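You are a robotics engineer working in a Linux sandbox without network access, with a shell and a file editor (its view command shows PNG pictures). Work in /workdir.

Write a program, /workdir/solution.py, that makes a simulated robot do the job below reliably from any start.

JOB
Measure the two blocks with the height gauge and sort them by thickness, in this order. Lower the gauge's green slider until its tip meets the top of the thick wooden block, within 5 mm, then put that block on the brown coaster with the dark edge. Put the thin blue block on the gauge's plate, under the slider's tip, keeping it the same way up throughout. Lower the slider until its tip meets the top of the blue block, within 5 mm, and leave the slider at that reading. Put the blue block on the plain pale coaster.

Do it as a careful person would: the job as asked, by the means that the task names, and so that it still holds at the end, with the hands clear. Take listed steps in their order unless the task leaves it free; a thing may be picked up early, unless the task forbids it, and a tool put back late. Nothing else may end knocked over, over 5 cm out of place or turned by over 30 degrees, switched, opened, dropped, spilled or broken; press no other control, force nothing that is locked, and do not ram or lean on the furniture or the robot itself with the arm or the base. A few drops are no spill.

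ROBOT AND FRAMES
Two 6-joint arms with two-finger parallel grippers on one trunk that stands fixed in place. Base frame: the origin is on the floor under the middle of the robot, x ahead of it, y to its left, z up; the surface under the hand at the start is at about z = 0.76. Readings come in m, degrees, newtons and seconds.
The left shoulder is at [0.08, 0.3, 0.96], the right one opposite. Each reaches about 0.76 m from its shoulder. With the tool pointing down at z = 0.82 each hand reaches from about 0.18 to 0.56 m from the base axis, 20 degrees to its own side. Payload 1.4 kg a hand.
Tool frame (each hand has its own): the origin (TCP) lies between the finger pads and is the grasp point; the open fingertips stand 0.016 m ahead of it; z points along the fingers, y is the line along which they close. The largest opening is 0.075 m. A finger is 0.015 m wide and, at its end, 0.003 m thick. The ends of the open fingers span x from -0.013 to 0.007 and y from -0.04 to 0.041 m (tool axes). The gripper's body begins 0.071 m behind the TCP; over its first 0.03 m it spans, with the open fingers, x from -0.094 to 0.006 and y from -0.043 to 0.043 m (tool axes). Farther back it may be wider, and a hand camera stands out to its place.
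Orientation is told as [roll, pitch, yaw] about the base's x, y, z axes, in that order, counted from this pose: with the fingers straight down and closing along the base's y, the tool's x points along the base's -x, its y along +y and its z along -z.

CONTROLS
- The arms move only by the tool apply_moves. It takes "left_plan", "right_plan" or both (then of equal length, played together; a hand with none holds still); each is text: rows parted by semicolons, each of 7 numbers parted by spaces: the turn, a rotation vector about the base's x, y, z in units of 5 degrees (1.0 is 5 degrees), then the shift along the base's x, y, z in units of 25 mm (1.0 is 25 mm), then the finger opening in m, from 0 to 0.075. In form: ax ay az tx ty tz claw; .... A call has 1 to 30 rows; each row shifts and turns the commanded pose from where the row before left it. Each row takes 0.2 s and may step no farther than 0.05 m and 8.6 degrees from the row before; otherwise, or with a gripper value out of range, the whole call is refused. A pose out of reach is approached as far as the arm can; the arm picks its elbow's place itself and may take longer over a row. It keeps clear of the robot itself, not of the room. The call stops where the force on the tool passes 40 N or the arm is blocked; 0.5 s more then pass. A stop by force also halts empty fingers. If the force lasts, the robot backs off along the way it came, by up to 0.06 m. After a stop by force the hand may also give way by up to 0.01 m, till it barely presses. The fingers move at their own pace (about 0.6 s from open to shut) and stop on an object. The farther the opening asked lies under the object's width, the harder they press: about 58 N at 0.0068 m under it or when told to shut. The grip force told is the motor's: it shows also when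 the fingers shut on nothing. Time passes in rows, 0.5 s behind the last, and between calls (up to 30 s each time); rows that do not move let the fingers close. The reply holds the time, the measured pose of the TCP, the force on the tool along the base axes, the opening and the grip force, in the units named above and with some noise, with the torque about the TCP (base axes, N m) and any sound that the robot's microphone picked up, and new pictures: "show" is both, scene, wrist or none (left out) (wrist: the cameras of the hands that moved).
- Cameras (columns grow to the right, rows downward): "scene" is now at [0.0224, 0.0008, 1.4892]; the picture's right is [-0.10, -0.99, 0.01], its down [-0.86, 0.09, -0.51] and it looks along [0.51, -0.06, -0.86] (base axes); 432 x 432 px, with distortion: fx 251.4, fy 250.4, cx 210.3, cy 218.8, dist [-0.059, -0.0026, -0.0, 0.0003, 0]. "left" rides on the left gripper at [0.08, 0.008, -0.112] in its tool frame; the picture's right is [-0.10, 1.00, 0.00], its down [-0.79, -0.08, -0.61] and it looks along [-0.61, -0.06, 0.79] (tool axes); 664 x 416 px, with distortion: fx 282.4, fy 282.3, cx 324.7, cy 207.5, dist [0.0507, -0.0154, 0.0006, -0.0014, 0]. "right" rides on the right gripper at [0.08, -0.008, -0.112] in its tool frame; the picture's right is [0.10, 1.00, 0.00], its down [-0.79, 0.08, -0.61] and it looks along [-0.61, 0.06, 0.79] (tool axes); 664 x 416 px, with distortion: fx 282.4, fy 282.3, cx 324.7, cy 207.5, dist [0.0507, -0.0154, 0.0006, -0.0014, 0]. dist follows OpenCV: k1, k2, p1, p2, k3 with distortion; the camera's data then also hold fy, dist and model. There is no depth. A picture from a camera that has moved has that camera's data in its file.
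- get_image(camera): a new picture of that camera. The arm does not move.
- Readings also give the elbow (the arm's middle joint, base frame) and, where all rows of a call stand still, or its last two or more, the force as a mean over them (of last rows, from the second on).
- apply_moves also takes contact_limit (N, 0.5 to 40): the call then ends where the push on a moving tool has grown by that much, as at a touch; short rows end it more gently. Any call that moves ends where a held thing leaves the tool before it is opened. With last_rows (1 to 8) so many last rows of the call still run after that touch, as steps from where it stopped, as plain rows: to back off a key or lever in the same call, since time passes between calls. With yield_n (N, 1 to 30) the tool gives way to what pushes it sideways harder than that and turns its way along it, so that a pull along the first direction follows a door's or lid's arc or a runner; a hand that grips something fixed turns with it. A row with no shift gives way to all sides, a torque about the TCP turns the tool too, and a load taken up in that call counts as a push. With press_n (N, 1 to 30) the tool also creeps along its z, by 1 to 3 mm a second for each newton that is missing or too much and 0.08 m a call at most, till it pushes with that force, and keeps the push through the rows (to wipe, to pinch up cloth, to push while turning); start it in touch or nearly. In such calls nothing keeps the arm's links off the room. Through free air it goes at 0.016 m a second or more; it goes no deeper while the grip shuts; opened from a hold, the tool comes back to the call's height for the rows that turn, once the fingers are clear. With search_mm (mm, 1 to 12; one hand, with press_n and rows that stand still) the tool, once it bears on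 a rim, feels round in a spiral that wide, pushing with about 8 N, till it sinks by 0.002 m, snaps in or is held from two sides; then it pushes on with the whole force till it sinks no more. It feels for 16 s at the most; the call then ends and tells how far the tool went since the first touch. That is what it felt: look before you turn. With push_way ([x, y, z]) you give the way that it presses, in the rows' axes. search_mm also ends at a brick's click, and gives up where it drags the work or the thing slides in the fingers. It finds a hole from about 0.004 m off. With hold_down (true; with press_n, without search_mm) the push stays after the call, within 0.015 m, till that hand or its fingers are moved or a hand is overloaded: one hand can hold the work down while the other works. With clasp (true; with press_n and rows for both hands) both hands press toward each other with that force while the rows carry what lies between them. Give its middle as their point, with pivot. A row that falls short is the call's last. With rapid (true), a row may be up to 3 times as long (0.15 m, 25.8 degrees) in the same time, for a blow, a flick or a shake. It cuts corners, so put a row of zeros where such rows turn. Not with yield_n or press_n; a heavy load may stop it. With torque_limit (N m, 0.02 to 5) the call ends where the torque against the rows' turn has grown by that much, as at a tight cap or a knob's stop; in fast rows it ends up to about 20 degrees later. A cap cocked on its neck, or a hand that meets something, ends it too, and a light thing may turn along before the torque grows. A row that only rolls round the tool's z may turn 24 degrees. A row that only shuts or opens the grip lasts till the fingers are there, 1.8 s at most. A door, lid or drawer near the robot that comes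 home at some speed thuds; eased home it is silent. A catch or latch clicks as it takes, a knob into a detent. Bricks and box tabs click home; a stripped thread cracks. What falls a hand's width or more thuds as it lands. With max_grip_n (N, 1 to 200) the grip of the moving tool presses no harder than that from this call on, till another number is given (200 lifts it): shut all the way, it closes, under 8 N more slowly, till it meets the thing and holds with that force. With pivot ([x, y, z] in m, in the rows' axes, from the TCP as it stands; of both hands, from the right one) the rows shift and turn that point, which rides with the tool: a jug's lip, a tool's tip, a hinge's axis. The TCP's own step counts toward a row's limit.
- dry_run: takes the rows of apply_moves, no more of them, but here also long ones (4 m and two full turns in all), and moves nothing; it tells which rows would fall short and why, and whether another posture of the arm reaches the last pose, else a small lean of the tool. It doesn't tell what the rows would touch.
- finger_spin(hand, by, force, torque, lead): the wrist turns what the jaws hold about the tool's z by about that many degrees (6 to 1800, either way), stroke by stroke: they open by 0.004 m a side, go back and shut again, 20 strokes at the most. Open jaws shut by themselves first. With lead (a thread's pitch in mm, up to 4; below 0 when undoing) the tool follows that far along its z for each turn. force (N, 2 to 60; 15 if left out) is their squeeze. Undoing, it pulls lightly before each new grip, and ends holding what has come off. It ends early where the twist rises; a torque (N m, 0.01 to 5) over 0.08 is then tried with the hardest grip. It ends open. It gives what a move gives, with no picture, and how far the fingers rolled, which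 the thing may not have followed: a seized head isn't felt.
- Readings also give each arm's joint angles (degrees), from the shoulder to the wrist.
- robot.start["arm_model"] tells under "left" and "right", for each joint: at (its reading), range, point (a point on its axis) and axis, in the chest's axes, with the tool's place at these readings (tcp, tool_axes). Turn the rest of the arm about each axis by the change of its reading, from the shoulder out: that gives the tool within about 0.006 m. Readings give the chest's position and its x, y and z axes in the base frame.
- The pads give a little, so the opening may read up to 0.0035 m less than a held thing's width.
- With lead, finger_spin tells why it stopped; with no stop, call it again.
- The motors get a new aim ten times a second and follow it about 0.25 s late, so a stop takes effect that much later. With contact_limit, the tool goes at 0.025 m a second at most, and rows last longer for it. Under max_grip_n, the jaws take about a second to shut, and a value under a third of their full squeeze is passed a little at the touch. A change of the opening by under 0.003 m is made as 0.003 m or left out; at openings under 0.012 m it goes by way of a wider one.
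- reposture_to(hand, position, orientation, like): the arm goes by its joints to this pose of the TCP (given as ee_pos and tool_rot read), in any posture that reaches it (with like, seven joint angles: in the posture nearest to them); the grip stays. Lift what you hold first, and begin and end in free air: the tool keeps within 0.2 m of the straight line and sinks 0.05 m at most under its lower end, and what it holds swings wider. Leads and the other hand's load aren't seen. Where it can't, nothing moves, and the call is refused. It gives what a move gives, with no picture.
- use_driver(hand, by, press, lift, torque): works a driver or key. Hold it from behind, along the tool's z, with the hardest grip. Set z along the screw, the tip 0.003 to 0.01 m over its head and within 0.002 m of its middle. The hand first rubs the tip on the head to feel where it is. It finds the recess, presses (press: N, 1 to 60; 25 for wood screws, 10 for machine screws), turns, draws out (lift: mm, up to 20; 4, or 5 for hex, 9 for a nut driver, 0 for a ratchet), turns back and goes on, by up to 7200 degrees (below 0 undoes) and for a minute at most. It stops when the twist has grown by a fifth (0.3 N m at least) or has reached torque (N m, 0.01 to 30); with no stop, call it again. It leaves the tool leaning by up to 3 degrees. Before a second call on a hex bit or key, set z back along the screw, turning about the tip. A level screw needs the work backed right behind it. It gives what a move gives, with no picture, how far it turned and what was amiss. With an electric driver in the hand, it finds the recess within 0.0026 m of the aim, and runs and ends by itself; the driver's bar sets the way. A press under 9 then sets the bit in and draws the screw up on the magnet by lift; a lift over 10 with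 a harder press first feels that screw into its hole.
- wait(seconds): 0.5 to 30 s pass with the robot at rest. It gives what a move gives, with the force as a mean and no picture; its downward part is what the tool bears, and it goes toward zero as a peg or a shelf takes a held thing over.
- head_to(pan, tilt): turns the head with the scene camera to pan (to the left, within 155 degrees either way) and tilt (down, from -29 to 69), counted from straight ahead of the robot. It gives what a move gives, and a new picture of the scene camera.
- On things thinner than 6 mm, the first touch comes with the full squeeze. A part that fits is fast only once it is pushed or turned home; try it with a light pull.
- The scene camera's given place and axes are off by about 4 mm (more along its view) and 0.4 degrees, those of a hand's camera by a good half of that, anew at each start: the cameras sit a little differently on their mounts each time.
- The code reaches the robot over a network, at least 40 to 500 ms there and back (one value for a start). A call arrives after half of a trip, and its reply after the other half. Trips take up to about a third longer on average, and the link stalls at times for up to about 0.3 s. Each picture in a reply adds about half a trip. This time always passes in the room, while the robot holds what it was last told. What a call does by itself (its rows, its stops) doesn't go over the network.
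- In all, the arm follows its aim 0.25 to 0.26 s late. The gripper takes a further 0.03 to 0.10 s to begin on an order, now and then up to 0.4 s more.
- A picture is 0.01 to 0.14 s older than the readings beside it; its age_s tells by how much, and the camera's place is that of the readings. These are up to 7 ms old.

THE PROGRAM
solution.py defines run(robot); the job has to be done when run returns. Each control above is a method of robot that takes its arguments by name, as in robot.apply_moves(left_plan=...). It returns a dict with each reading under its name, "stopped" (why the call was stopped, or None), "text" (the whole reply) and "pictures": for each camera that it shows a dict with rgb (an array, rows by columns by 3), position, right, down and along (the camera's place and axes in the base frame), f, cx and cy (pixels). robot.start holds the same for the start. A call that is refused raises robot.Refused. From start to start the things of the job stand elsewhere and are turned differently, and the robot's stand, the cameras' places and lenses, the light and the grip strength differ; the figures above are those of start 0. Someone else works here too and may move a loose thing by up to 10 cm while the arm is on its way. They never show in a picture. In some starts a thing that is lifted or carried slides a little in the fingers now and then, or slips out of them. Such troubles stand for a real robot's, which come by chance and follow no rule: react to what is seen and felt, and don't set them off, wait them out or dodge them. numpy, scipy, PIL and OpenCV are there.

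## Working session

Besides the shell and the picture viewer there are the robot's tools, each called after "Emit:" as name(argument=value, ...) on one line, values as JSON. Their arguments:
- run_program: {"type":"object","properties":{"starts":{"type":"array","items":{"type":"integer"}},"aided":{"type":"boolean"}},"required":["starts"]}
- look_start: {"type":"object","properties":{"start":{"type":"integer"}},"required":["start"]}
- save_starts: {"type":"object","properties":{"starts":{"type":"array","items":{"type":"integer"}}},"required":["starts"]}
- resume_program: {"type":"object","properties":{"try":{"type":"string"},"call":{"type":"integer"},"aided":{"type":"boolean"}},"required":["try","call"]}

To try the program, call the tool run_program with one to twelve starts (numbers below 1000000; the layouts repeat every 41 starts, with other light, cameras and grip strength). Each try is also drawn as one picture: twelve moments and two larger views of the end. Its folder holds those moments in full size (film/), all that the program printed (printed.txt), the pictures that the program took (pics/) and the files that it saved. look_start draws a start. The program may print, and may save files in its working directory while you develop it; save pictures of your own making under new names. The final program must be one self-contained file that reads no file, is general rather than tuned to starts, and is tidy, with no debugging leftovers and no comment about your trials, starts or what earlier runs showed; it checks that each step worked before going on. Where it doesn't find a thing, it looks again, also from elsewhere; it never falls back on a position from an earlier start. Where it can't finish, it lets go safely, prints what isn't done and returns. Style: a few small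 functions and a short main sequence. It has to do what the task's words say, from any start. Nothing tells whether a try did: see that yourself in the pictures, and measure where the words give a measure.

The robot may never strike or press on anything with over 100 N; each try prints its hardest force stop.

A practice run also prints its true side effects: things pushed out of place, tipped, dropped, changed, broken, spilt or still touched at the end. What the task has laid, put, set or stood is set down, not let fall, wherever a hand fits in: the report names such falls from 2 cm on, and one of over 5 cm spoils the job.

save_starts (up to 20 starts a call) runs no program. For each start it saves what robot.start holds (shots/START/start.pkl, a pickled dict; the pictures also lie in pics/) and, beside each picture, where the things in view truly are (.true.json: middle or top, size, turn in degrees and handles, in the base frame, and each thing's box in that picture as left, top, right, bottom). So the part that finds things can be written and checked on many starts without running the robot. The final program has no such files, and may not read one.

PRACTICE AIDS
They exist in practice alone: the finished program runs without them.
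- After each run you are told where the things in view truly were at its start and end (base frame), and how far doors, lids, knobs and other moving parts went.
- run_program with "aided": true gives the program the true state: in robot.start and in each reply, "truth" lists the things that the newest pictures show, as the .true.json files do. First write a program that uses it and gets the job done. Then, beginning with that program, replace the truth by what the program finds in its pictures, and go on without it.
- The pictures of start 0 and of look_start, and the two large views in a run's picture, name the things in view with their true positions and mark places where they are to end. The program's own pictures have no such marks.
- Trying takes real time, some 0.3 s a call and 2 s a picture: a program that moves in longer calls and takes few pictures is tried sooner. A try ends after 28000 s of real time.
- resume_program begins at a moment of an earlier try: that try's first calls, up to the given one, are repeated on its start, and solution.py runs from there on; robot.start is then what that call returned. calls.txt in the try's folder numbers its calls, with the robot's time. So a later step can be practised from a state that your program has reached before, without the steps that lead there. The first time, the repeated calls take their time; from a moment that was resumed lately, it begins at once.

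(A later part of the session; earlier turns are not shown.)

```bash
cd /workdir; cat src/a_geometry.py src/b_vision.py
```

```text
"""Measure two blocks with a height gauge and sort them onto their coasters.

The things are known by shape and colour only; their places come from the pictures.
Poses are 4 x 4 matrices in the base frame, lengths are in m.
"""
from collections import namedtuple
from contextlib import suppress

import cv2
import numpy as np
from scipy.ndimage import map_coordinates
from scipy.spatial.transform import Rotation

rng = np.random.default_rng(0)
inv = np.linalg.inv
norm = np.linalg.norm


class Trouble(Exception):
    """A step did not go as planned; the robot may let go, look again and retry."""


# ---------------------------------------------------------------- geometry

def shift(x=0.0, y=0.0, z=0.0):
    pose = np.tile(np.eye(4), np.broadcast(x, y, z).shape + (1, 1))
    pose[..., 0, 3], pose[..., 1, 3], pose[..., 2, 3] = x, y, z
    return pose


def spin(vectors):
    """Poses that turn by rotation vectors (radians)."""
    pose = shift(np.zeros(np.shape(vectors)[:-1]))
    matrices = Rotation.from_rotvec(np.reshape(vectors, (-1, 3))).as_matrix()
    pose[..., :3, :3] = matrices.reshape(pose[..., :3, :3].shape)
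    return pose


def turn(axis, degrees):
    return spin(np.radians(degrees)[..., None] * np.eye(3)["xyz".index(axis)])


def nudged(pose, step):
    """The pose shifted by step[:3] and turned about its own origin by step[3:], in base axes."""
    result = spin(step[..., 3:]) @ pose
    result[..., :3, 3] = pose[..., :3, 3] + step[..., :3]
    return result


def difference(a, b):
    """The step that nudges pose a into pose b."""
    turned = b[..., :3, :3] @ np.swapaxes(a[..., :3, :3], -1, -2)
    vectors = Rotation.from_matrix(turned.reshape(-1, 3, 3)).as_rotvec()
    return np.concatenate([b[..., :3, 3] - a[..., :3, 3], vectors.reshape(turned.shape[:-1])], -1)


def transform(pose, points):
    return points @ np.swapaxes(pose[..., :3, :3], -1, -2) + pose[..., None, :3, 3]


def heading(pose):
    return np.degrees(np.arctan2(pose[..., 1, 0], pose[..., 0, 0]))


def apart(a, b):
    return norm(a[..., :2, 3] - b[..., :2, 3], axis=-1)


def grid(*axes):
    return [values.ravel() for values in np.meshgrid(*axes, indexing="ij")]


def anneal(cost, start, spread, count, rounds):
    """Random search: keep the best tenth and scatter round it, closer each round."""
    best = np.atleast_2d(start)
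    for k in range(rounds):
        scatter = rng.normal(size=(count, len(spread))) * spread * 0.6 ** k
        tried = np.vstack([best, best[rng.integers(len(best), size=count)] + scatter])
        best = tried[np.argsort(cost(tried, k))[:max(count // 25, 3)]]
    return best[0]


# ---------------------------------------------------------------- the things

# The step in (brightness, red, blue) from outside an outline to inside it, and a weight for any step.
GREEN, BLUE, GREY = (0, -2.5, 0, 0), (0, -1.2, 1.2, 0), (0, -1.5, 1.5, 1)
DARK, LIGHT, PALE = (-4, 0, 0, 0), (4, 0, 0, 0), (3, -4, 0, 0)
WOOD, ANY = (0, 1.5, -1.5, 2.5), (0, 0, 0, 3)


class Part:
    """A box, or a cylinder round the given axis, in the frame of its thing."""

    def __init__(self, x, y, z, tone=ANY, axis=None, bevel=0.0):
        self.centre, self.half = np.mean([x, y, z], 1), np.ptp([x, y, z], axis=1) / 2
        self.tone, self.axis, self.bevel = tone, axis, bevel

    def distance(self, points):
        offsets = [np.abs(points[..., k] - self.centre[k]) for k in range(3)]
        if self.axis is not None:
            offsets[self.axis - 1] = np.hypot(offsets[self.axis - 1], offsets[self.axis - 2])
        x, y, z = (offset - half for offset, half in zip(offsets, self.half))
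        return np.maximum(np.maximum(x, y), z)

    def hides(self, eye, points):
        rays = eye - points + 1e-9
        ends = [(self.centre + side * (self.half - 0.0015 - self.bevel / 2) - points) / rays for side in (-1, 1)]
        enter, leave = np.minimum(*ends).max(-1), np.maximum(*ends).min(-1)
        return (enter < leave) & (leave > 0) & (enter < 1)

    def edges(self):
        """Rows of: a point on an edge, the normals of its two faces, the tone, the bevel."""
        sides = 4 if self.axis is None else 24
        order = np.roll([0, 1, 2], 0 if self.axis is None else self.axis + 1)
        ring = lambda k, z=0: np.array([np.cos(2 * np.pi * k / sides), np.sin(2 * np.pi * k / sides), z])[order]
        size = (self.half - self.bevel) * np.array([*[1 / np.cos(np.pi / sides)] * 2, 1])[order]
        up, rows = np.array([0, 0, 1.0])[order], []
        for k in range(sides):
            lines = [(ring(k - 0.5, z), ring(k + 0.5, z), z * up) for z in (-1, 1)]
            for a, b, normal in lines + [(ring(k + 0.5, -1), ring(k + 0.5, 1), ring(k + 1))]:
                count = int(np.ceil(norm((b - a) * size) / 0.007))
                rows += [[*(self.centre + (a + (b - a) * (i + 0.5) / count) * size), *ring(k), *normal,
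                          *self.tone, self.bevel] for i in range(count)]
        return np.array(rows)


def disc(radius, z, tone=ANY):
    return Part((-radius, radius), (-radius, radius), z, tone, axis=2)


BENCH, PLATE = 0.76, 0.035
HEIGHT = {"wood": 0.095, "blue": 0.016, "brown": 0.010, "pale": 0.008}
WIDTH = {"wood": 0.045, "blue": 0.042, "slider": 0.020}
RADIUS = {"brown": 0.050, "pale": 0.045}
SYMMETRY = {"gauge": 360, "wood": 180, "blue": 90, "brown": 1, "pale": 1}
# The gauge's origin is under its tip and x points to the column; the slider's origin is the tip.
SHAPES = {
    "gauge": [Part((-0.075, 0.145), (-0.08, 0.08), (0, PLATE), GREY, bevel=0.002),
              Part((0.085, 0.135), (-0.029, 0.029), (PLATE, 0.06), GREEN, bevel=0.006),
              Part((0.1055, 0.1155), (-0.012, 0.012), (0.055, 0.26))],
    "slider": [Part((0.088, 0.1205), (-0.0215, 0.0215), (0.0055, 0.0455), GREEN, bevel=0.002),
               Part((0.085, 0.105), (-0.052, -0.02), (0.0155, 0.0355), axis=1),
               Part((-0.01, 0.09), (-0.006, 0.006), (0.0135, 0.0235)),
               disc(0.012, (0, 0.0135))],
    "blue": [Part((-0.021, 0.021), (-0.021, 0.021), (0, HEIGHT["blue"]), BLUE, bevel=0.0005)],
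    "wood": [Part((-0.05, 0.05), (-0.0225, 0.0225), (0, HEIGHT["wood"]), WOOD, bevel=0.001)],
    "brown": [disc(RADIUS["brown"], (0, HEIGHT["brown"]), DARK), disc(0.043, (HEIGHT["brown"],) * 2, LIGHT)],
    "pale": [disc(RADIUS["pale"], (0, HEIGHT["pale"]), None), disc(RADIUS["pale"], (HEIGHT["pale"],) * 2, PALE)],
    "robot": [Part((-0.08, 0.16), (-0.41, 0.41), (0.6, 0.895)),
              Part((0, 0.12), (-0.36, -0.24), (0.89, 1.0)), Part((0, 0.12), (0.24, 0.36), (0.89, 1.0))],
}
EDGES = {name: np.vstack([part.edges() for part in parts if part.tone]) for name, parts in SHAPES.items()}
# In the gauge's frame: the bench, and room for the low and the tall things at its back.
SHAPES["bench"] = [Part((-2, 2), (-2, 2), (-1, 0)), Part((0.19, 2), (-2, 2), (-1, 0.005)),
                   Part((0.26, 2), (-2, 2), (-1, 0.2))]


def resting(world, name, x, y, yaw):
    """Poses of a thing that stands at these places, on whatever is under it."""
    poses = shift(x, y, BENCH) @ turn("z", yaw)
    if name in ("wood", "blue"):
        for coaster in set(RADIUS) & set(world):
            poses[..., 2, 3] += HEIGHT[coaster] * (apart(poses, world[coaster]) < RADIUS[coaster])
        local = (inv(world["gauge"]) @ poses)[..., :3, 3]
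        poses[..., 2, 3] += PLATE * (SHAPES["gauge"][0].distance(local + [0, 0, 0.001]) < 0)
    return poses


# ---------------------------------------------------------------- seeing

Outline = namedtuple("Outline", "index pixel normal tone point slope seen")
# A point of each thing, the weights of (red, blue) there and the least sum that its colour gives.
HUES = {"gauge": ((0.11, 0, 0.055), (-1, -0.3), 0.13), "blue": ((0, 0, 0.012), (-1, 1), 0.12),
        "wood": ((0, 0, 0.05), (1, -1), 0.3), "brown": ((0, 0, 0.01), (1, -1), 0.25),
        "pale": ((0, 0, 0.008), (1, -1), 0.2)}


class View:
    """A picture freed of distortion, as logarithms of brightness, red to green and blue to green."""

    def __init__(self, picture):
        self.f, self.centre = picture["f"], np.array([picture["cx"], picture["cy"]]) - 0.5
        lens = lambda fy: np.array([[self.f, 0, self.centre[0]], [0, fy, self.centre[1]], [0, 0, 1]])
        flat = lambda image: cv2.undistort(image, lens(picture.get("fy", self.f)),
                                           np.array(picture.get("dist", [0] * 5), float), None, lens(self.f))
        red, green, blue = cv2.split(np.log(cv2.GaussianBlur(flat(np.float32(picture["rgb"])), (0, 0), 0.7) + 8))
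        self.colour = np.dstack([green, red - green, blue - green])
        self.usable = cv2.erode(np.uint8(flat(np.ones_like(green)) > 0.99), np.ones((7, 7)), borderValue=0)
        self.pose = shift(*picture["position"])
        self.pose[:3, :3] = Rotation.from_matrix(np.c_[picture["right"], picture["down"], picture["along"]]).as_matrix()

    def pixels(self, points):
        """Where points of the camera's frame show."""
        return points[..., :2] / np.maximum(points[..., 2:], 1e-3) * self.f + self.centre

    def at(self, image, pixels):
        column, row = np.moveaxis(np.clip(np.rint(pixels), 0, np.array(image.shape[1::-1]) - 1).astype(int), -1, 0)
        return image[row, column]

    def blank(self, points, margin):
        """Leave out the patch that a convex body covers."""
        hull = cv2.convexHull(np.int32(self.pixels(transform(inv(self.pose), points))))
        cv2.fillConvexPoly(self.usable, hull, 0)
        cv2.polylines(self.usable, [hull], True, 0, 2 * margin)

    def outline(self, name, poses, world, most=None):
        """Points on the silhouette that a thing has at each of the poses, behind the things of the world.

        The wood looks much like the bench, so the creases from its light top to its dark sides count too.
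        """
        edges = EDGES[name][::1 + len(EDGES[name]) // most] if most else EDGES[name]
        local = inv(self.pose) @ poses
        eyes = inv(local)[:, :3, 3]
        first, second = (eyes @ n.T > (n * edges[:, :3]).sum(1) for n in (edges[:, 3:6], edges[:, 6:9]))
        crease = first & second & (edges[:, 8] > 0) & (name == "wood")
        index, k = np.nonzero((first != second) | crease)
        tone = np.where(crease[index, k, None], DARK, edges[k, 9:13])
        along = np.cross(edges[:, 3:6], edges[:, 6:9])
        out = np.cross(along[k], eyes[index] - edges[k, :3]) * np.where(first[index, k], 1, -1)[:, None]
        out /= norm(out, axis=1, keepdims=True)
        axes = local[index, :3, :3]
        point = np.einsum("nij,nj->ni", axes, edges[k, :3] + out * edges[k, 13:]) + local[index, :3, 3]
        out = np.einsum("nij,nj->ni", axes, out)
        out /= norm(out[:, :2], axis=1, keepdims=True)
        pixel = self.pixels(point)
        seen = (point[:, 2] > 0.03) & (self.at(self.usable, pixel) > 0)
        slope = out @ self.pose[:3, :3].T * self.f / point[:, 2:]
        point = transform(self.pose, point)
        for other, pose in world.items():
            eye, points = (inv(pose) @ self.pose)[:3, 3], transform(inv(pose), point)
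            for part in SHAPES[other]:
                if part.axis is None:
                    seen &= ~part.hides(eye, points)
        return Outline(index, pixel, out[:, :2], tone, point, slope, seen)

    def match(self, name, poses, world, reach=1.5, most=None):
        """For each pose: how well the picture shows the outline (up to 1), and how much of it is in sight."""
        line = self.outline(name, poses, world, most)
        inside, outside = (self.at(self.colour, line.pixel + side * reach * line.normal) for side in (-1, 1))
        total = lambda weights: np.bincount(line.index, weights, len(poses))
        share = total(line.seen) / np.maximum(total(None), 1)
        agreed = np.tanh(contrast(inside - outside, line.tone)).clip(-0.5) * line.seen
        if name in ("wood", "pale"):
            agreed *= coloured(name, inside)
        return total(agreed) / (0.8 * total(line.seen) + 0.2 * total(None) + 1e-6), share

    def offsets(self, line, span):
        """How far along its normal each outline point is from the picture's edge, and how clear that edge is."""
        steps = np.arange(-span - 1, span + 1.1, 0.5)
        where = line.pixel[:, None] + steps[:, None] * line.normal[:, None]
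        colours = np.stack([map_coordinates(layer, [where[..., 1], where[..., 0]], order=1, mode="nearest")
                            for layer in cv2.split(self.colour)], -1)
        steps, strength = steps[2:-2], contrast(colours[:, :-4] - colours[:, 4:], line.tone[:, None])
        best = (strength * np.exp(-0.5 * (steps / span) ** 2)).argmax(1)
        clear = np.clip(2 * strength[np.arange(len(best)), best] - 0.3, 0, 1)
        return steps[best], clear * line.seen * self.at(self.usable, where).min(1)


def contrast(step, tone):
    return (step * tone[..., :3]).sum(-1) + norm(step, axis=-1) * tone[..., 3]


def without(world, *names):
    return {name: pose for name, pose in world.items() if name not in names}


def coloured(name, colours):
    return colours[..., 1:] @ HUES[name][1] > HUES[name][2]


def guesses(view, name, near, radius):
    """Random places (x, y, yaw) of a thing at which it would cover a pixel of its colour."""
    pixels = np.argwhere(coloured(name, view.colour) & (view.usable > 0))[:, ::-1]
    pixels = pixels[rng.integers(max(len(pixels), 1), size=100000 * (len(pixels) > 0))]
    rays = np.c_[(pixels - view.centre) / view.f, np.ones(len(pixels))] @ view.pose[:3, :3].T
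    (ahead, _, height), yaw = HUES[name][0], rng.uniform(-np.pi, np.pi, len(rays))
    height = BENCH + height + PLATE * (name in WIDTH) * rng.integers(2, size=len(rays))
    ranges = (height - view.pose[2, 3]) / rays[:, 2]
    spots = view.pose[:2, 3] + rays[:, :2] * ranges[:, None] - ahead * np.c_[np.cos(yaw), np.sin(yaw)]
    return np.c_[spots, np.degrees(yaw)][(ranges > 0) & (norm(spots - near[:2, 3], axis=1) < radius)][:12000]


def impossible(world, name, poses):
    """Whether a thing would be inside another one, or among those at the back of the bench."""
    taken = [part.distance((inv(world[other]) @ poses @ shift(z=0.004))[:, :3, 3]) < -0.002
             for other in world for part in SHAPES[other]]
    if name in RADIUS:
        taken += [apart(poses, world[other]) < 0.08 for other in RADIUS if other in world]
    return np.any(taken, 0)


def search(view, world, name, near, radius):
    """The resting pose within the radius that the picture supports best; a known pose has the benefit of the doubt."""
    others, period = without(world, name, "slider" if name == "gauge" else name), SYMMETRY[name]
    start, spread = np.r_[near[:2, 3], heading(near)], np.array([0.004, 0.004, 8])
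    places = np.vstack([guesses(view, name, near, radius), start + rng.normal(size=(200, 3)) * spread])
    pixel_size = norm(view.pose[:3, 3] - near[:3, 3]) / view.f
    twist = lambda yaw: (yaw - start[2] + period / 2) % period - period / 2

    def cost(places, level):
        poses = resting(others, name, *places.T)
        reach = max(1.5, 0.003 / pixel_size * 0.6 ** (level + 1))
        score = view.match(name, poses, others if level >= 0 else {}, reach, 150)[0]
        score += 0.15 * (name in world) * np.exp(-(apart(poses, near) / 0.025) ** 2 - (twist(places[:, 2]) / 20) ** 2)
        return impossible(others, name, poses) + 0.06 * apart(poses, near) / radius - score

    x, y, yaw = anneal(cost, places[np.argsort(cost(places, -1))[:100]], spread, 500, 5)
    return resting(others, name, x, y, start[2] + twist(yaw))


def align(view, world, names, pivot, ways):
    """The step about the pivot, mixed from the given ways, that brings the named things onto the picture."""
    def cost(mixes, level):
        moves, reach = nudged(pivot, mixes @ ways) @ inv(pivot), max(7 * 0.6 ** level, 1.5)
        matches = (view.match(name, moves @ world[name], {}, reach, 250) for name in names)
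        return 0.01 * (mixes ** 2).sum(1) - sum(score * np.sqrt(share) for score, share in matches)

    return anneal(cost, np.zeros(len(ways)), np.ones(len(ways)), 600, 6) @ ways


def refine(view, world, spreads, pivot=None, astray=np.zeros(6)):
    """Move the named things, and the camera about the pivot, until the outlines lie on the picture's edges.

    Each is held near where it is expected by its spread; the camera starts astray of there by the given step.
    """
    names = list(spreads)
    spread = np.concatenate([spreads[name] for name in names])
    moved = np.concatenate([astray / spreads[name] if name == "camera" else np.zeros(6) for name in names])
    for span in (6, 5, 4, 3, 2, 2):
        stiffness, pull = np.eye(len(spread)), -moved
        for thing in set(names) & set(world):
            line = view.outline(thing, world[thing][None], world)
            offset, weight = view.offsets(line, span)
            weight *= 0.3 / (1 + (3 * offset / span) ** 2)
            lever = lambda pose: np.c_[line.slope, np.cross(line.point - pose[:3, 3], line.slope)]
            slopes = np.hstack([-lever(pivot) if name == "camera" else lever(world[name]) * (name == thing)
                                for name in names]) * spread
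            stiffness, pull = stiffness + slopes.T @ (slopes * weight[:, None]), pull + slopes.T @ (weight * offset)
        change = np.linalg.solve(stiffness, pull)
        moved += change
        for name, step in zip(names, (change * spread).reshape(-1, 6)):
            if name == "camera":
                view.pose, pivot = nudged(pivot, step) @ inv(pivot) @ view.pose, nudged(pivot, step)
            else:
                world[name] = nudged(world[name], step)
```

```bash
cd /workdir; cat src/c_plan.py src/d_arm.py
```

```text
# ---------------------------------------------------------------- planning

SIDES = {"left": 1, "right": -1}
DOWN = np.diag([-1.0, 1, -1, 1])
OPENING = {"wood": 0.075, "blue": 0.068, "slider": 0.045}
STAND_OFF = {"wood": 0.09, "blue": 0.065, "slider": 0.065}
HOVER = {"wood": 0.025, "blue": 0.015}
BLOCKED = 100
# Along a finger: z, its least x and its thickness.
FINGER = np.array([(-0.068, -0.09, 0.026), (-0.05, -0.09, 0.024), (-0.036, -0.054, 0.018), (-0.022, -0.039, 0.013),
                   (-0.008, -0.025, 0.009), (0.005, -0.016, 0.005), (0.016, -0.011, 0.003)])


def pointing(azimuth, tilt):
    """The fingers lean from straight down toward the azimuth and close along a level line."""
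    return turn("z", azimuth) @ turn("y", -np.asarray(tilt, float)) @ DOWN


def finger_points(opening, side):
    stations = [(z, np.interp(z, FINGER[:, 0], FINGER[:, 1]), np.interp(z, FINGER[:, 0], FINGER[:, 2]))
                for z in (0.016, 0.01, 0.004, -0.003, -0.01, -0.018, -0.027, -0.036, -0.043, -0.05, -0.062)]
    return np.array([(x, side * (opening / 2 + y), z) for z, least, thickness in stations
                     for x in np.linspace(least, 0.008, 2 + int((0.008 - least) / 0.016)) for y in (0, thickness)])


def hand_balls(opening):
    """Rows (x, y, z, radius) that cover the gripper and its camera; a margin grows toward the wrist."""
    balls = [(*point, 0) for side in (-1, 1) for point in finger_points(opening, side)]
    balls += [(x, y, -0.077, 0.007) for x in np.linspace(-0.087, 0, 7) for y in np.linspace(-0.038, 0.038, 7)]
    balls += [(-0.045, 0, z, 0.03) for z in (-0.11, -0.135, -0.16)] + [(-0.083, 0, -0.095, 0.014)]
    balls += [(x, 0, -0.122, 0.011) for x in np.linspace(0, 0.087, 6)]
    camera = shift(0.087, 0, -0.122) @ turn("y", -38)
    balls += [(*point, 0) for point in transform(camera, np.transpose(grid(*np.outer([0.011, 0.019, 0.011], [-1, 1]))))]
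    balls = np.array(balls)
    balls[:, 3] += 0.03 * np.maximum(norm(balls[:, :3], axis=1) - 0.04, 0)
    return balls


def base_of(side):
    return shift(0.06, 0.3 * SIDES[side])


def shoulder_of(side):
    return base_of(side)[:3, 3] + [0, 0, 0.96]


def posture(side, tools):
    """For tool poses: the degrees that each joint has left to its limit, and points along the arm."""
    shoulder, wrist = shoulder_of(side), (tools @ shift(-0.0445, 0, -0.1655))[:, :3, 3]
    outward = (wrist - shoulder) * [1, 1, 0]
    outward /= norm(outward, axis=1, keepdims=True)
    across, up = np.cross([0, 0, 1], outward), np.array([0, 0, 1.0])
    dot = lambda a, b: (a * b).sum(-1)
    direction = lambda angle: outward * np.sin(angle)[:, None] + up * np.cos(angle)[:, None]
    x, y, z = (tools[:, :3, k] for k in range(3))
    last = np.arctan2(-dot(z, outward), -z[:, 2]) + np.pi
    span = wrist - 0.0743 * direction(last) - shoulder - 0.02 * outward
    length = norm(span, axis=1)
    bend = np.arccos(np.clip((length ** 2 - 0.264 ** 2 - 0.252 ** 2) / (2 * 0.264 * 0.252), -1, 1))
    upper = np.arctan2(dot(span, outward), span[:, 2]) - np.arctan2(0.252 * np.sin(bend), 0.264 + 0.252 * np.cos(bend))
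    pivot = direction(last - np.pi / 2)
    slack = np.degrees([np.radians(140) - np.abs(np.arctan2(outward[:, 1], outward[:, 0])), upper + np.radians(85),
                        bend - np.radians(25) - 5 * np.maximum(length - 0.516, 0), np.radians(158) - bend,
                        np.radians(85) - np.abs(last - upper - bend + np.radians(-13.8)),
                        np.radians(75) - np.abs(np.arcsin(dot(z, across).clip(-1, 1))),
                        np.radians(112) - np.abs(np.arctan2(dot(y, pivot), -dot(x, pivot)))])
    elbow = shoulder + 0.02 * outward + 0.264 * direction(upper)
    knuckle = wrist - 0.0743 * direction(last)
    return slack, np.stack([wrist + 0.05 * pivot, wrist, knuckle, (knuckle + elbow) / 2, elbow], 1)


def crowding(points, radii, world, room):
    """A cost for each set of balls that grows near anything, earliest near the tall block; BLOCKED at a touch."""
    cost = np.zeros(len(points))
    for name, pose in world.items():
        local, reach = transform(np.float32(inv(pose)), np.float32(points)), room + 0.012 * (name == "wood")
        for part in SHAPES[name]:
            gaps = part.distance(local) - radii
            tips, body = (gaps[:, group].min(1, initial=1) for group in (radii == 0, radii > 0))
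            cost += 3 * np.exp(-body.clip(0) / 0.0025)
            for gap in tips, body:
                cost += np.exp(-gap.clip(-0.005) / reach) + BLOCKED * (gap < -0.001) * (1 - 50 * gap)
    return cost


def strain(side, tools, opening, world, load=np.zeros((0, 3)), room=0.005):
    """The cost of each tool pose: near a joint's limit, or near things with the hand, the arm or the load."""
    flat = tools.reshape(-1, 4, 4)
    slack, links = posture(side, flat)
    tight = np.exp(-slack.clip(0) / 12)
    cost = (tight + 3 * tight ** 3 + BLOCKED * (slack < 0) * (1 - slack / 10)).sum(0)
    balls = np.vstack([hand_balls(opening), np.c_[load, np.zeros(len(load))]])
    reached = np.flatnonzero(cost < BLOCKED)
    for rows in np.split(reached, range(200, len(reached), 200)):
        points = np.concatenate([transform(flat[rows], balls[:, :3]), links[rows, :4]], 1)
        cost[rows] += crowding(points, np.float32(np.r_[balls[:, 3], [0.042] * 4]), world, room)
    return cost.reshape(tools.shape[:-2])


def access(side, tools, name, world):
    """The cost of coming to each tool pose along the fingers, which are open for the named thing."""
    cost = strain(side, tools, OPENING[name], world)
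    for back in STAND_OFF[name] * np.array([0.2, 0.45, 0.7, 1]):
        free = cost < BLOCKED
        cost[free] = np.maximum(cost[free], strain(side, tools[free] @ shift(z=-back), OPENING[name], world))
    return cost


def grips(name):
    """Tool poses in a block's frame for a grip from its -x end, and the cost of each for being less firm."""
    if name == "wood":
        tilt, ahead, depth = grid([-15, 0, 15, 30, 45, 60, 70], [-0.03, -0.02, -0.005, 0.02], [0.022, 0.036])
        tools, balls = shift(ahead, 0, HEIGHT[name] - depth) @ pointing(0, tilt), hand_balls(OPENING[name])
        fits = crowding(transform(tools, balls[:, :3]), balls[:, 3] * 2, {name: np.eye(4)}, 0.005) < BLOCKED
        return tools[fits], (0.3 * (ahead / 0.03) ** 2 + 0.4 * (depth < 0.03) + 0.3 * (tilt > 50))[fits]
    tilt, ahead = grid([-15, 0, 15, 30, 40, 47, 52, 57, 63], [-0.013, -0.007, 0, 0.008])
    tips = transform(pointing(0, tilt), np.array([(x, 0, 0.016) for x in (-0.003, 0.008)]))
    return (shift(ahead - tips[:, :, 0].mean(1), 0, 0.004 - tips[:, :, 2].min(1)) @ pointing(0, tilt),
            0.3 * (ahead / 0.013) ** 2)


def slider_grips():
    """Tool poses in the slider's frame across its knob and, at a cost, across its steel arm."""
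    about, lean, roll = grid(range(-30, 91, 15), range(-15, 76, 15), [0, 180])
    out = 0.044 + 0.008 * np.abs(np.sin(np.radians(lean)))
    knob = shift(0.095, -out, 0.0255) @ turn("y", -about) @ pointing(90, lean) @ turn("z", roll)
    tilt, roll, along = grid([0, 15, 30, 45, 60, 68], [0, 180], [0.03, 0.05])
    steel = shift(along, 0, 0.025) @ pointing(0, tilt) @ turn("z", roll)
    return np.concatenate([knob, steel]), np.r_[0.6 * (lean / 75) ** 2, np.full(len(steel), 2)]


def way_out(world, name, poses):
    """For each pose, the least shift away from the column after which the block can rise past the slider."""
    shifts = shift(*-np.outer(world["gauge"][:3, 0], np.arange(0, 0.12, 0.005)))
    risen = shift(z=HOVER[name]) @ shifts[:, None] @ poses
    gaps = SHAPES[name][0].distance(transform(inv(risen) @ world["slider"], EDGES["slider"][::3, :3]))
    return shifts[(gaps.min(-1) > 0.016).argmax(0)]


def block_points(name):
    return EDGES[name][::2, :3]


def handling(side, world, name, poses, tools):
    """The cost of taking a block from, or setting it at, each of the poses with each of the grips."""
    others, outside, points = without(world, name), way_out(world, name, poses) @ poses, block_points(name)
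    risen = shift(z=HOVER[name]) @ outside
    cost = access(side, poses[:, None] @ tools, name, others)
    for stage in outside, risen:
        free = cost < BLOCKED
        cost[free] += 0.3 * strain(side, (stage[:, None] @ tools)[free], WIDTH[name], others)
    return cost + (crowding(transform(risen, points), np.zeros(len(points)), others, 0.005)
                   + 10 * apart(poses, outside))[:, None]


def swing(side, a, b):
    """The turn of the hand against its arm between two sets of poses, in degrees."""
    against = lambda poses: heading(poses) - np.degrees(np.arctan2(*(poses - base_of(side))[:, 1::-1, 3].T))
    return np.abs((against(b) - against(a)[:, None] + 180) % 360 - 180)


def turned(pose, step=15):
    return pose @ turn("z", np.arange(0, 360, step))


def lay_bys(world, name):
    """Free places on the plate and on the bench where a block can stand for a new grip."""
    places = transform(world["gauge"], np.array([(-0.048, 0, 0), (-0.04, -0.052, 0), (-0.04, -0.15, 0), (0.07, -0.16, 0),
                                                 (-0.04, -0.25, 0), (0.07, -0.27, 0), (0, -0.36, 0)]))
    poses = resting(world, name, places[:, 0], places[:, 1], np.full(len(places), heading(world["gauge"])))
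    lying = [other for other in (*RADIUS, *WIDTH) if other not in (name, "slider")]
    return [pose for pose in poses if all(apart(pose, world[other]) > 0.085 for other in lying)]


def first_holds(world, name, tools):
    """The poses in which a block can be held where it lies, and their costs: the pads may turn it a little."""
    pivot = shift(0.02 - SHAPES[name][0].half[0])
    skews = np.tile(pivot @ turn("z", [0, -14, 14]) @ inv(pivot), (360 // SYMMETRY[name], 1, 1))
    poses = np.repeat(turned(world[name], SYMMETRY[name]), 3, 0) @ skews
    extra = np.abs(heading(skews))[:, None] / 20 + ((skews[:, None] @ tools)[..., 1, 3] / 0.003) ** 2
    return poses, {side: handling(side, world, name, poses, tools) + extra for side in SIDES}


def plan_carry(world, name, goal):
    """The arm and the grip for moving a block, and its pose at a lay-by if it needs a new grip on the way."""
    tools, looseness = grips(name)

    def costs(poses):
        return poses, {side: handling(side, world, name, poses, tools) for side in SIDES}

    def hop(start, end):
        swings = [swing(side, start[0], end[0])[..., None] for side in SIDES]
        return np.array([start[1][side][:, None] + end[1][side] + looseness + (turn / 150) ** 2 + BLOCKED * (turn > 135)
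                         for side, turn in zip(SIDES, swings)])

    here, there = first_holds(world, name, tools), costs(turned(goal))
    plans = [(hop(here, there), None)]
    if plans[0][0].min() > 3.5:
        for pose in lay_bys(world, name):
            between = costs(turned(pose))
            onward = hop(between, there).min((0, 2, 3)).reshape(-1, SYMMETRY[name] // 15).min(0)
            plans.append((hop(here, between) + np.resize(onward, 24)[:, None] - 1, between[0]))
    cost, stops = min(plans, key=lambda plan: plan[0].min())
    if cost.min() >= BLOCKED:
        raise Trouble(f"no way found to move the {name} block")
    side, end, stop, grip = np.unravel_index(cost.argmin(), cost.shape)
    return list(SIDES)[side], inv(world[name]) @ here[0][end] @ tools[grip], None if stops is None else stops[stop]


def plan_slide(world, travel):
    """The arm and the grip for moving the slider up by the travel."""
    tools, penalty = slider_grips()
    stages = [dict(world, slider=shift(z=travel * share) @ world["slider"]) for share in (0, 0.5, 1)]
    cost = np.array([sum(access(side, stage["slider"] @ tools, "slider", stage) for stage in stages)
                     for side in SIDES]) + penalty
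    if cost.min() >= BLOCKED:
        raise Trouble("no way found to the slider")
    side, grip = np.unravel_index(cost.argmin(), cost.shape)
    return list(SIDES)[side], tools[grip]


def sweep(side, start, end, shares):
    """Poses between two tool poses, going round the arm's base."""
    ends = inv(base_of(side)) @ np.array([start, end])
    angles = np.degrees(np.arctan2(ends[:, 1, 3], ends[:, 0, 3]))
    first, last = turn("z", -angles) @ ends
    between = nudged(first, shares[:, None] * difference(first, last))
    return base_of(side) @ turn("z", angles[0] + shares * (angles[1] - angles[0])) @ between


def plan_route(side, start, end, opening, world, load=np.zeros((0, 3))):
    """Poses from start to end, bent away from whatever is near; a load is kept low."""
    def paths(bends, count):
        shares = np.linspace(0, 1, count)
        waves = np.sin(np.pi * np.outer(shares, [1, 2, 3]))
        return shift(*np.moveaxis(waves @ bends.reshape(-1, 3, 3), -1, 0)) @ sweep(side, start, end, shares)

    def cost(bends, _):
        poses = paths(bends, 22)
        rise = (poses[..., 2, 3] - max(start[2, 3], end[2, 3])).clip(0).max(1)
        return (strain(side, poses, opening, world, load, 0.012).mean(1)
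                + 2 * norm(bends * np.repeat([1, 2, 3], 3), axis=1) + 20 * rise * (len(load) > 0))

    size = min(0.06, 0.3 * norm(difference(start, end)[:3]))
    for spread in (size, 2 * size):
        bends = anneal(cost, np.zeros(9), spread * np.repeat([1, 0.4, 0.2], 3), 30, 5)
        poses = paths(bends, 60)[0]
        if strain(side, poses[4:-4], opening, world, load).max() < BLOCKED:
            return poses
    raise Trouble("no free route found")


def parking(side):
    return shift(0.2, 0.5 * SIDES[side], 1.02) @ pointing(55 * SIDES[side], 30)


def plan_view(side, world, point):
    """A roomy tool pose from which the hand's camera sees what is round the point."""
    azimuth, tilt, back = grid(range(0, 360, 15), [15, 30, 45], [0.16, 0.2])
    tools = shift(*point) @ pointing(azimuth, tilt) @ shift(0.025, 0, -back)
    return tools[(strain(side, tools, 0.075, world, room=0.03) + np.abs(tilt - 35) / 60 + 3 * back).argmin()]


# ---------------------------------------------------------------- moving

SLOW, BRISK = 0.007, 0.025
UP = np.eye(6)[2]
SCATTER = np.repeat([0.002, 0.008], 3)


def faults(side, tools):
    """How each tool pose moves with a usual error of the arm's stand, of its hand and of each of its joints."""
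    beside, wrist, knuckle, _, elbow = np.moveaxis(posture(side, tools)[1], 1, 0)
    shoulder, up = (np.tile(vector, (len(tools), 1)) for vector in (shoulder_of(side), UP[:3]))
    across = np.cross(up, wrist - shoulder) / norm((wrist - shoulder)[:, :2], axis=1, keepdims=True)
    points = np.stack([shoulder, shoulder, elbow, knuckle, wrist, wrist], 2)
    axes = np.stack([up, across, across, across, (beside - wrist) / 0.05, tools[:, :3, 2]], 2)
    axes *= np.radians([1, 1, 1, 1.5, 1.5, 1.5])
    slopes = np.zeros((len(tools), 6, 12))
    slopes[:, :3, :3], slopes[:, :3, 3:6] = 0.009 * np.eye(3), 0.003 * tools[:, :3, :3]
    slopes[:, :3, 6:], slopes[:, 3:, 6:] = np.cross(axes, tools[:, :3, 3:] - points, axis=1), axes
    return slopes


class Arm:
    """One arm. Its true pose differs from the reading by an error that is learnt from the hand's camera."""

    def __init__(self, robot, side):
        self.robot, self.side, self.opening = robot, side, 0.075
        self.certainty, self.evidence, self.rest = np.eye(12), np.zeros(12), np.zeros(6)
        self.note(robot.start)

    def note(self, reply):
        angles = Rotation.from_euler("xyz", reply[self.side + "_tool_rot"], degrees=True)
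        self.reading = shift(*reply[self.side + "_ee_pos"]) @ spin(angles.as_rotvec()) @ DOWN
        self.width = reply[self.side + "_gripper_width"]

    def errors(self, tools):
        return faults(self.side, tools) @ np.linalg.solve(self.certainty, self.evidence) + self.rest

    @property
    def pose(self):
        return nudged(self.reading, self.errors(self.reading[None])[0])

    def doubt(self):
        slopes = faults(self.side, self.reading[None])[0]
        return np.sqrt(np.diag(slopes @ inv(self.certainty) @ slopes.T) + 3 * SCATTER ** 2)

    def learn(self, pose, weight):
        """Take this for the true pose, and with the given weight draw conclusions for other postures."""
        slopes, error = faults(self.side, self.reading[None])[0] / SCATTER[:, None], difference(self.reading, pose)
        self.certainty += weight * slopes.T @ slopes
        self.evidence += weight * slopes.T @ (error / SCATTER)
        self.rest += error - self.errors(self.reading[None])[0]

    def send(self, steps, **options):
        for first in range(0, len(steps), 30):
            rows = [[*np.degrees(step[3:]) / 5, *step[:3] / 0.025, self.opening] for step in steps[first:first + 30]]
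            plan = ";".join(" ".join(f"{value:.4f}" for value in row) for row in rows)
            reply = self.robot.apply_moves(**{self.side + "_plan": plan}, **options)
            self.note(reply)
            if reply["stopped"] or "out of reach" in reply["text"]:
                raise Trouble(reply["stopped"] or f"the {self.side} hand cannot reach there")
        return reply

    def shift_by(self, step, pace=SLOW):
        count = int(max(norm(step[:3]) / pace, norm(step[3:]) / 0.06)) + 1
        self.send(np.tile(step / count, (count, 1)))

    def travel(self, target, world, load=np.zeros((0, 3))):
        """Go to a pose round whatever is in the way, gently if there is a load."""
        poses = plan_route(self.side, self.pose, target, self.width, world, load)
        poses = nudged(poses, -self.errors(poses))
        steps, pace = difference(poses[:-1], poses[1:]), 2 * SLOW if len(load) else BRISK
        rows = np.cumsum(np.maximum(norm(steps[:, :3], axis=1) / pace, norm(steps[:, 3:], axis=1) / 0.07))
        poses = poses[[0, *np.flatnonzero(np.diff(rows.astype(int))) + 1, -1]]
        self.send(difference(poses[:-1], poses[1:]))

    def go(self, target, within, lead=0.025):
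        """Move straight to a pose. The soft arm falls short, so correct it, but by no more than the lead in all."""
        step, added = difference(self.pose, target), np.zeros(6)
        for _ in range(6):
            if norm(step[:3]) < within and norm(step[3:]) < 8 * within:
                return
            self.shift_by(step)
            step = difference(self.pose, target)
            if norm((added + step)[:3]) > lead:
                self.shift_by(-added)
                break
            added += step
        if norm(step[:3]) > within + 0.006:
            raise Trouble(f"the {self.side} hand is held up")

    def press_down(self, over, most, patience, ease):
        """Go down the plumb line through a pose till the hand stalls, then ease off; says whether it did stall."""
        top, sunk, still = self.pose[2, 3], 0.0, -3
        while still < patience and sunk < most:
            self.shift_by(difference(self.pose, over) * (1 - UP) * (still == 0) - 0.005 * UP, 0.004)
            before, sunk = sunk, top - self.pose[2, 3]
            still = still + 1 if sunk - before < 0.002 else 0
        self.shift_by(ease * UP)
        return sunk < most

    def set_fingers(self, opening):
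        self.opening = opening
        self.send(np.zeros((1, 6)))

    def view(self):
        view = View(self.send(np.zeros((1, 6)), show="wrist")["pictures"][self.side])
        view.pose = self.pose @ inv(self.reading) @ view.pose
        view.blank(transform(self.pose, np.transpose(grid([-0.094, 0.006], [-0.05, 0.05], [-0.071, -0.085]))), 4)
        return view
```

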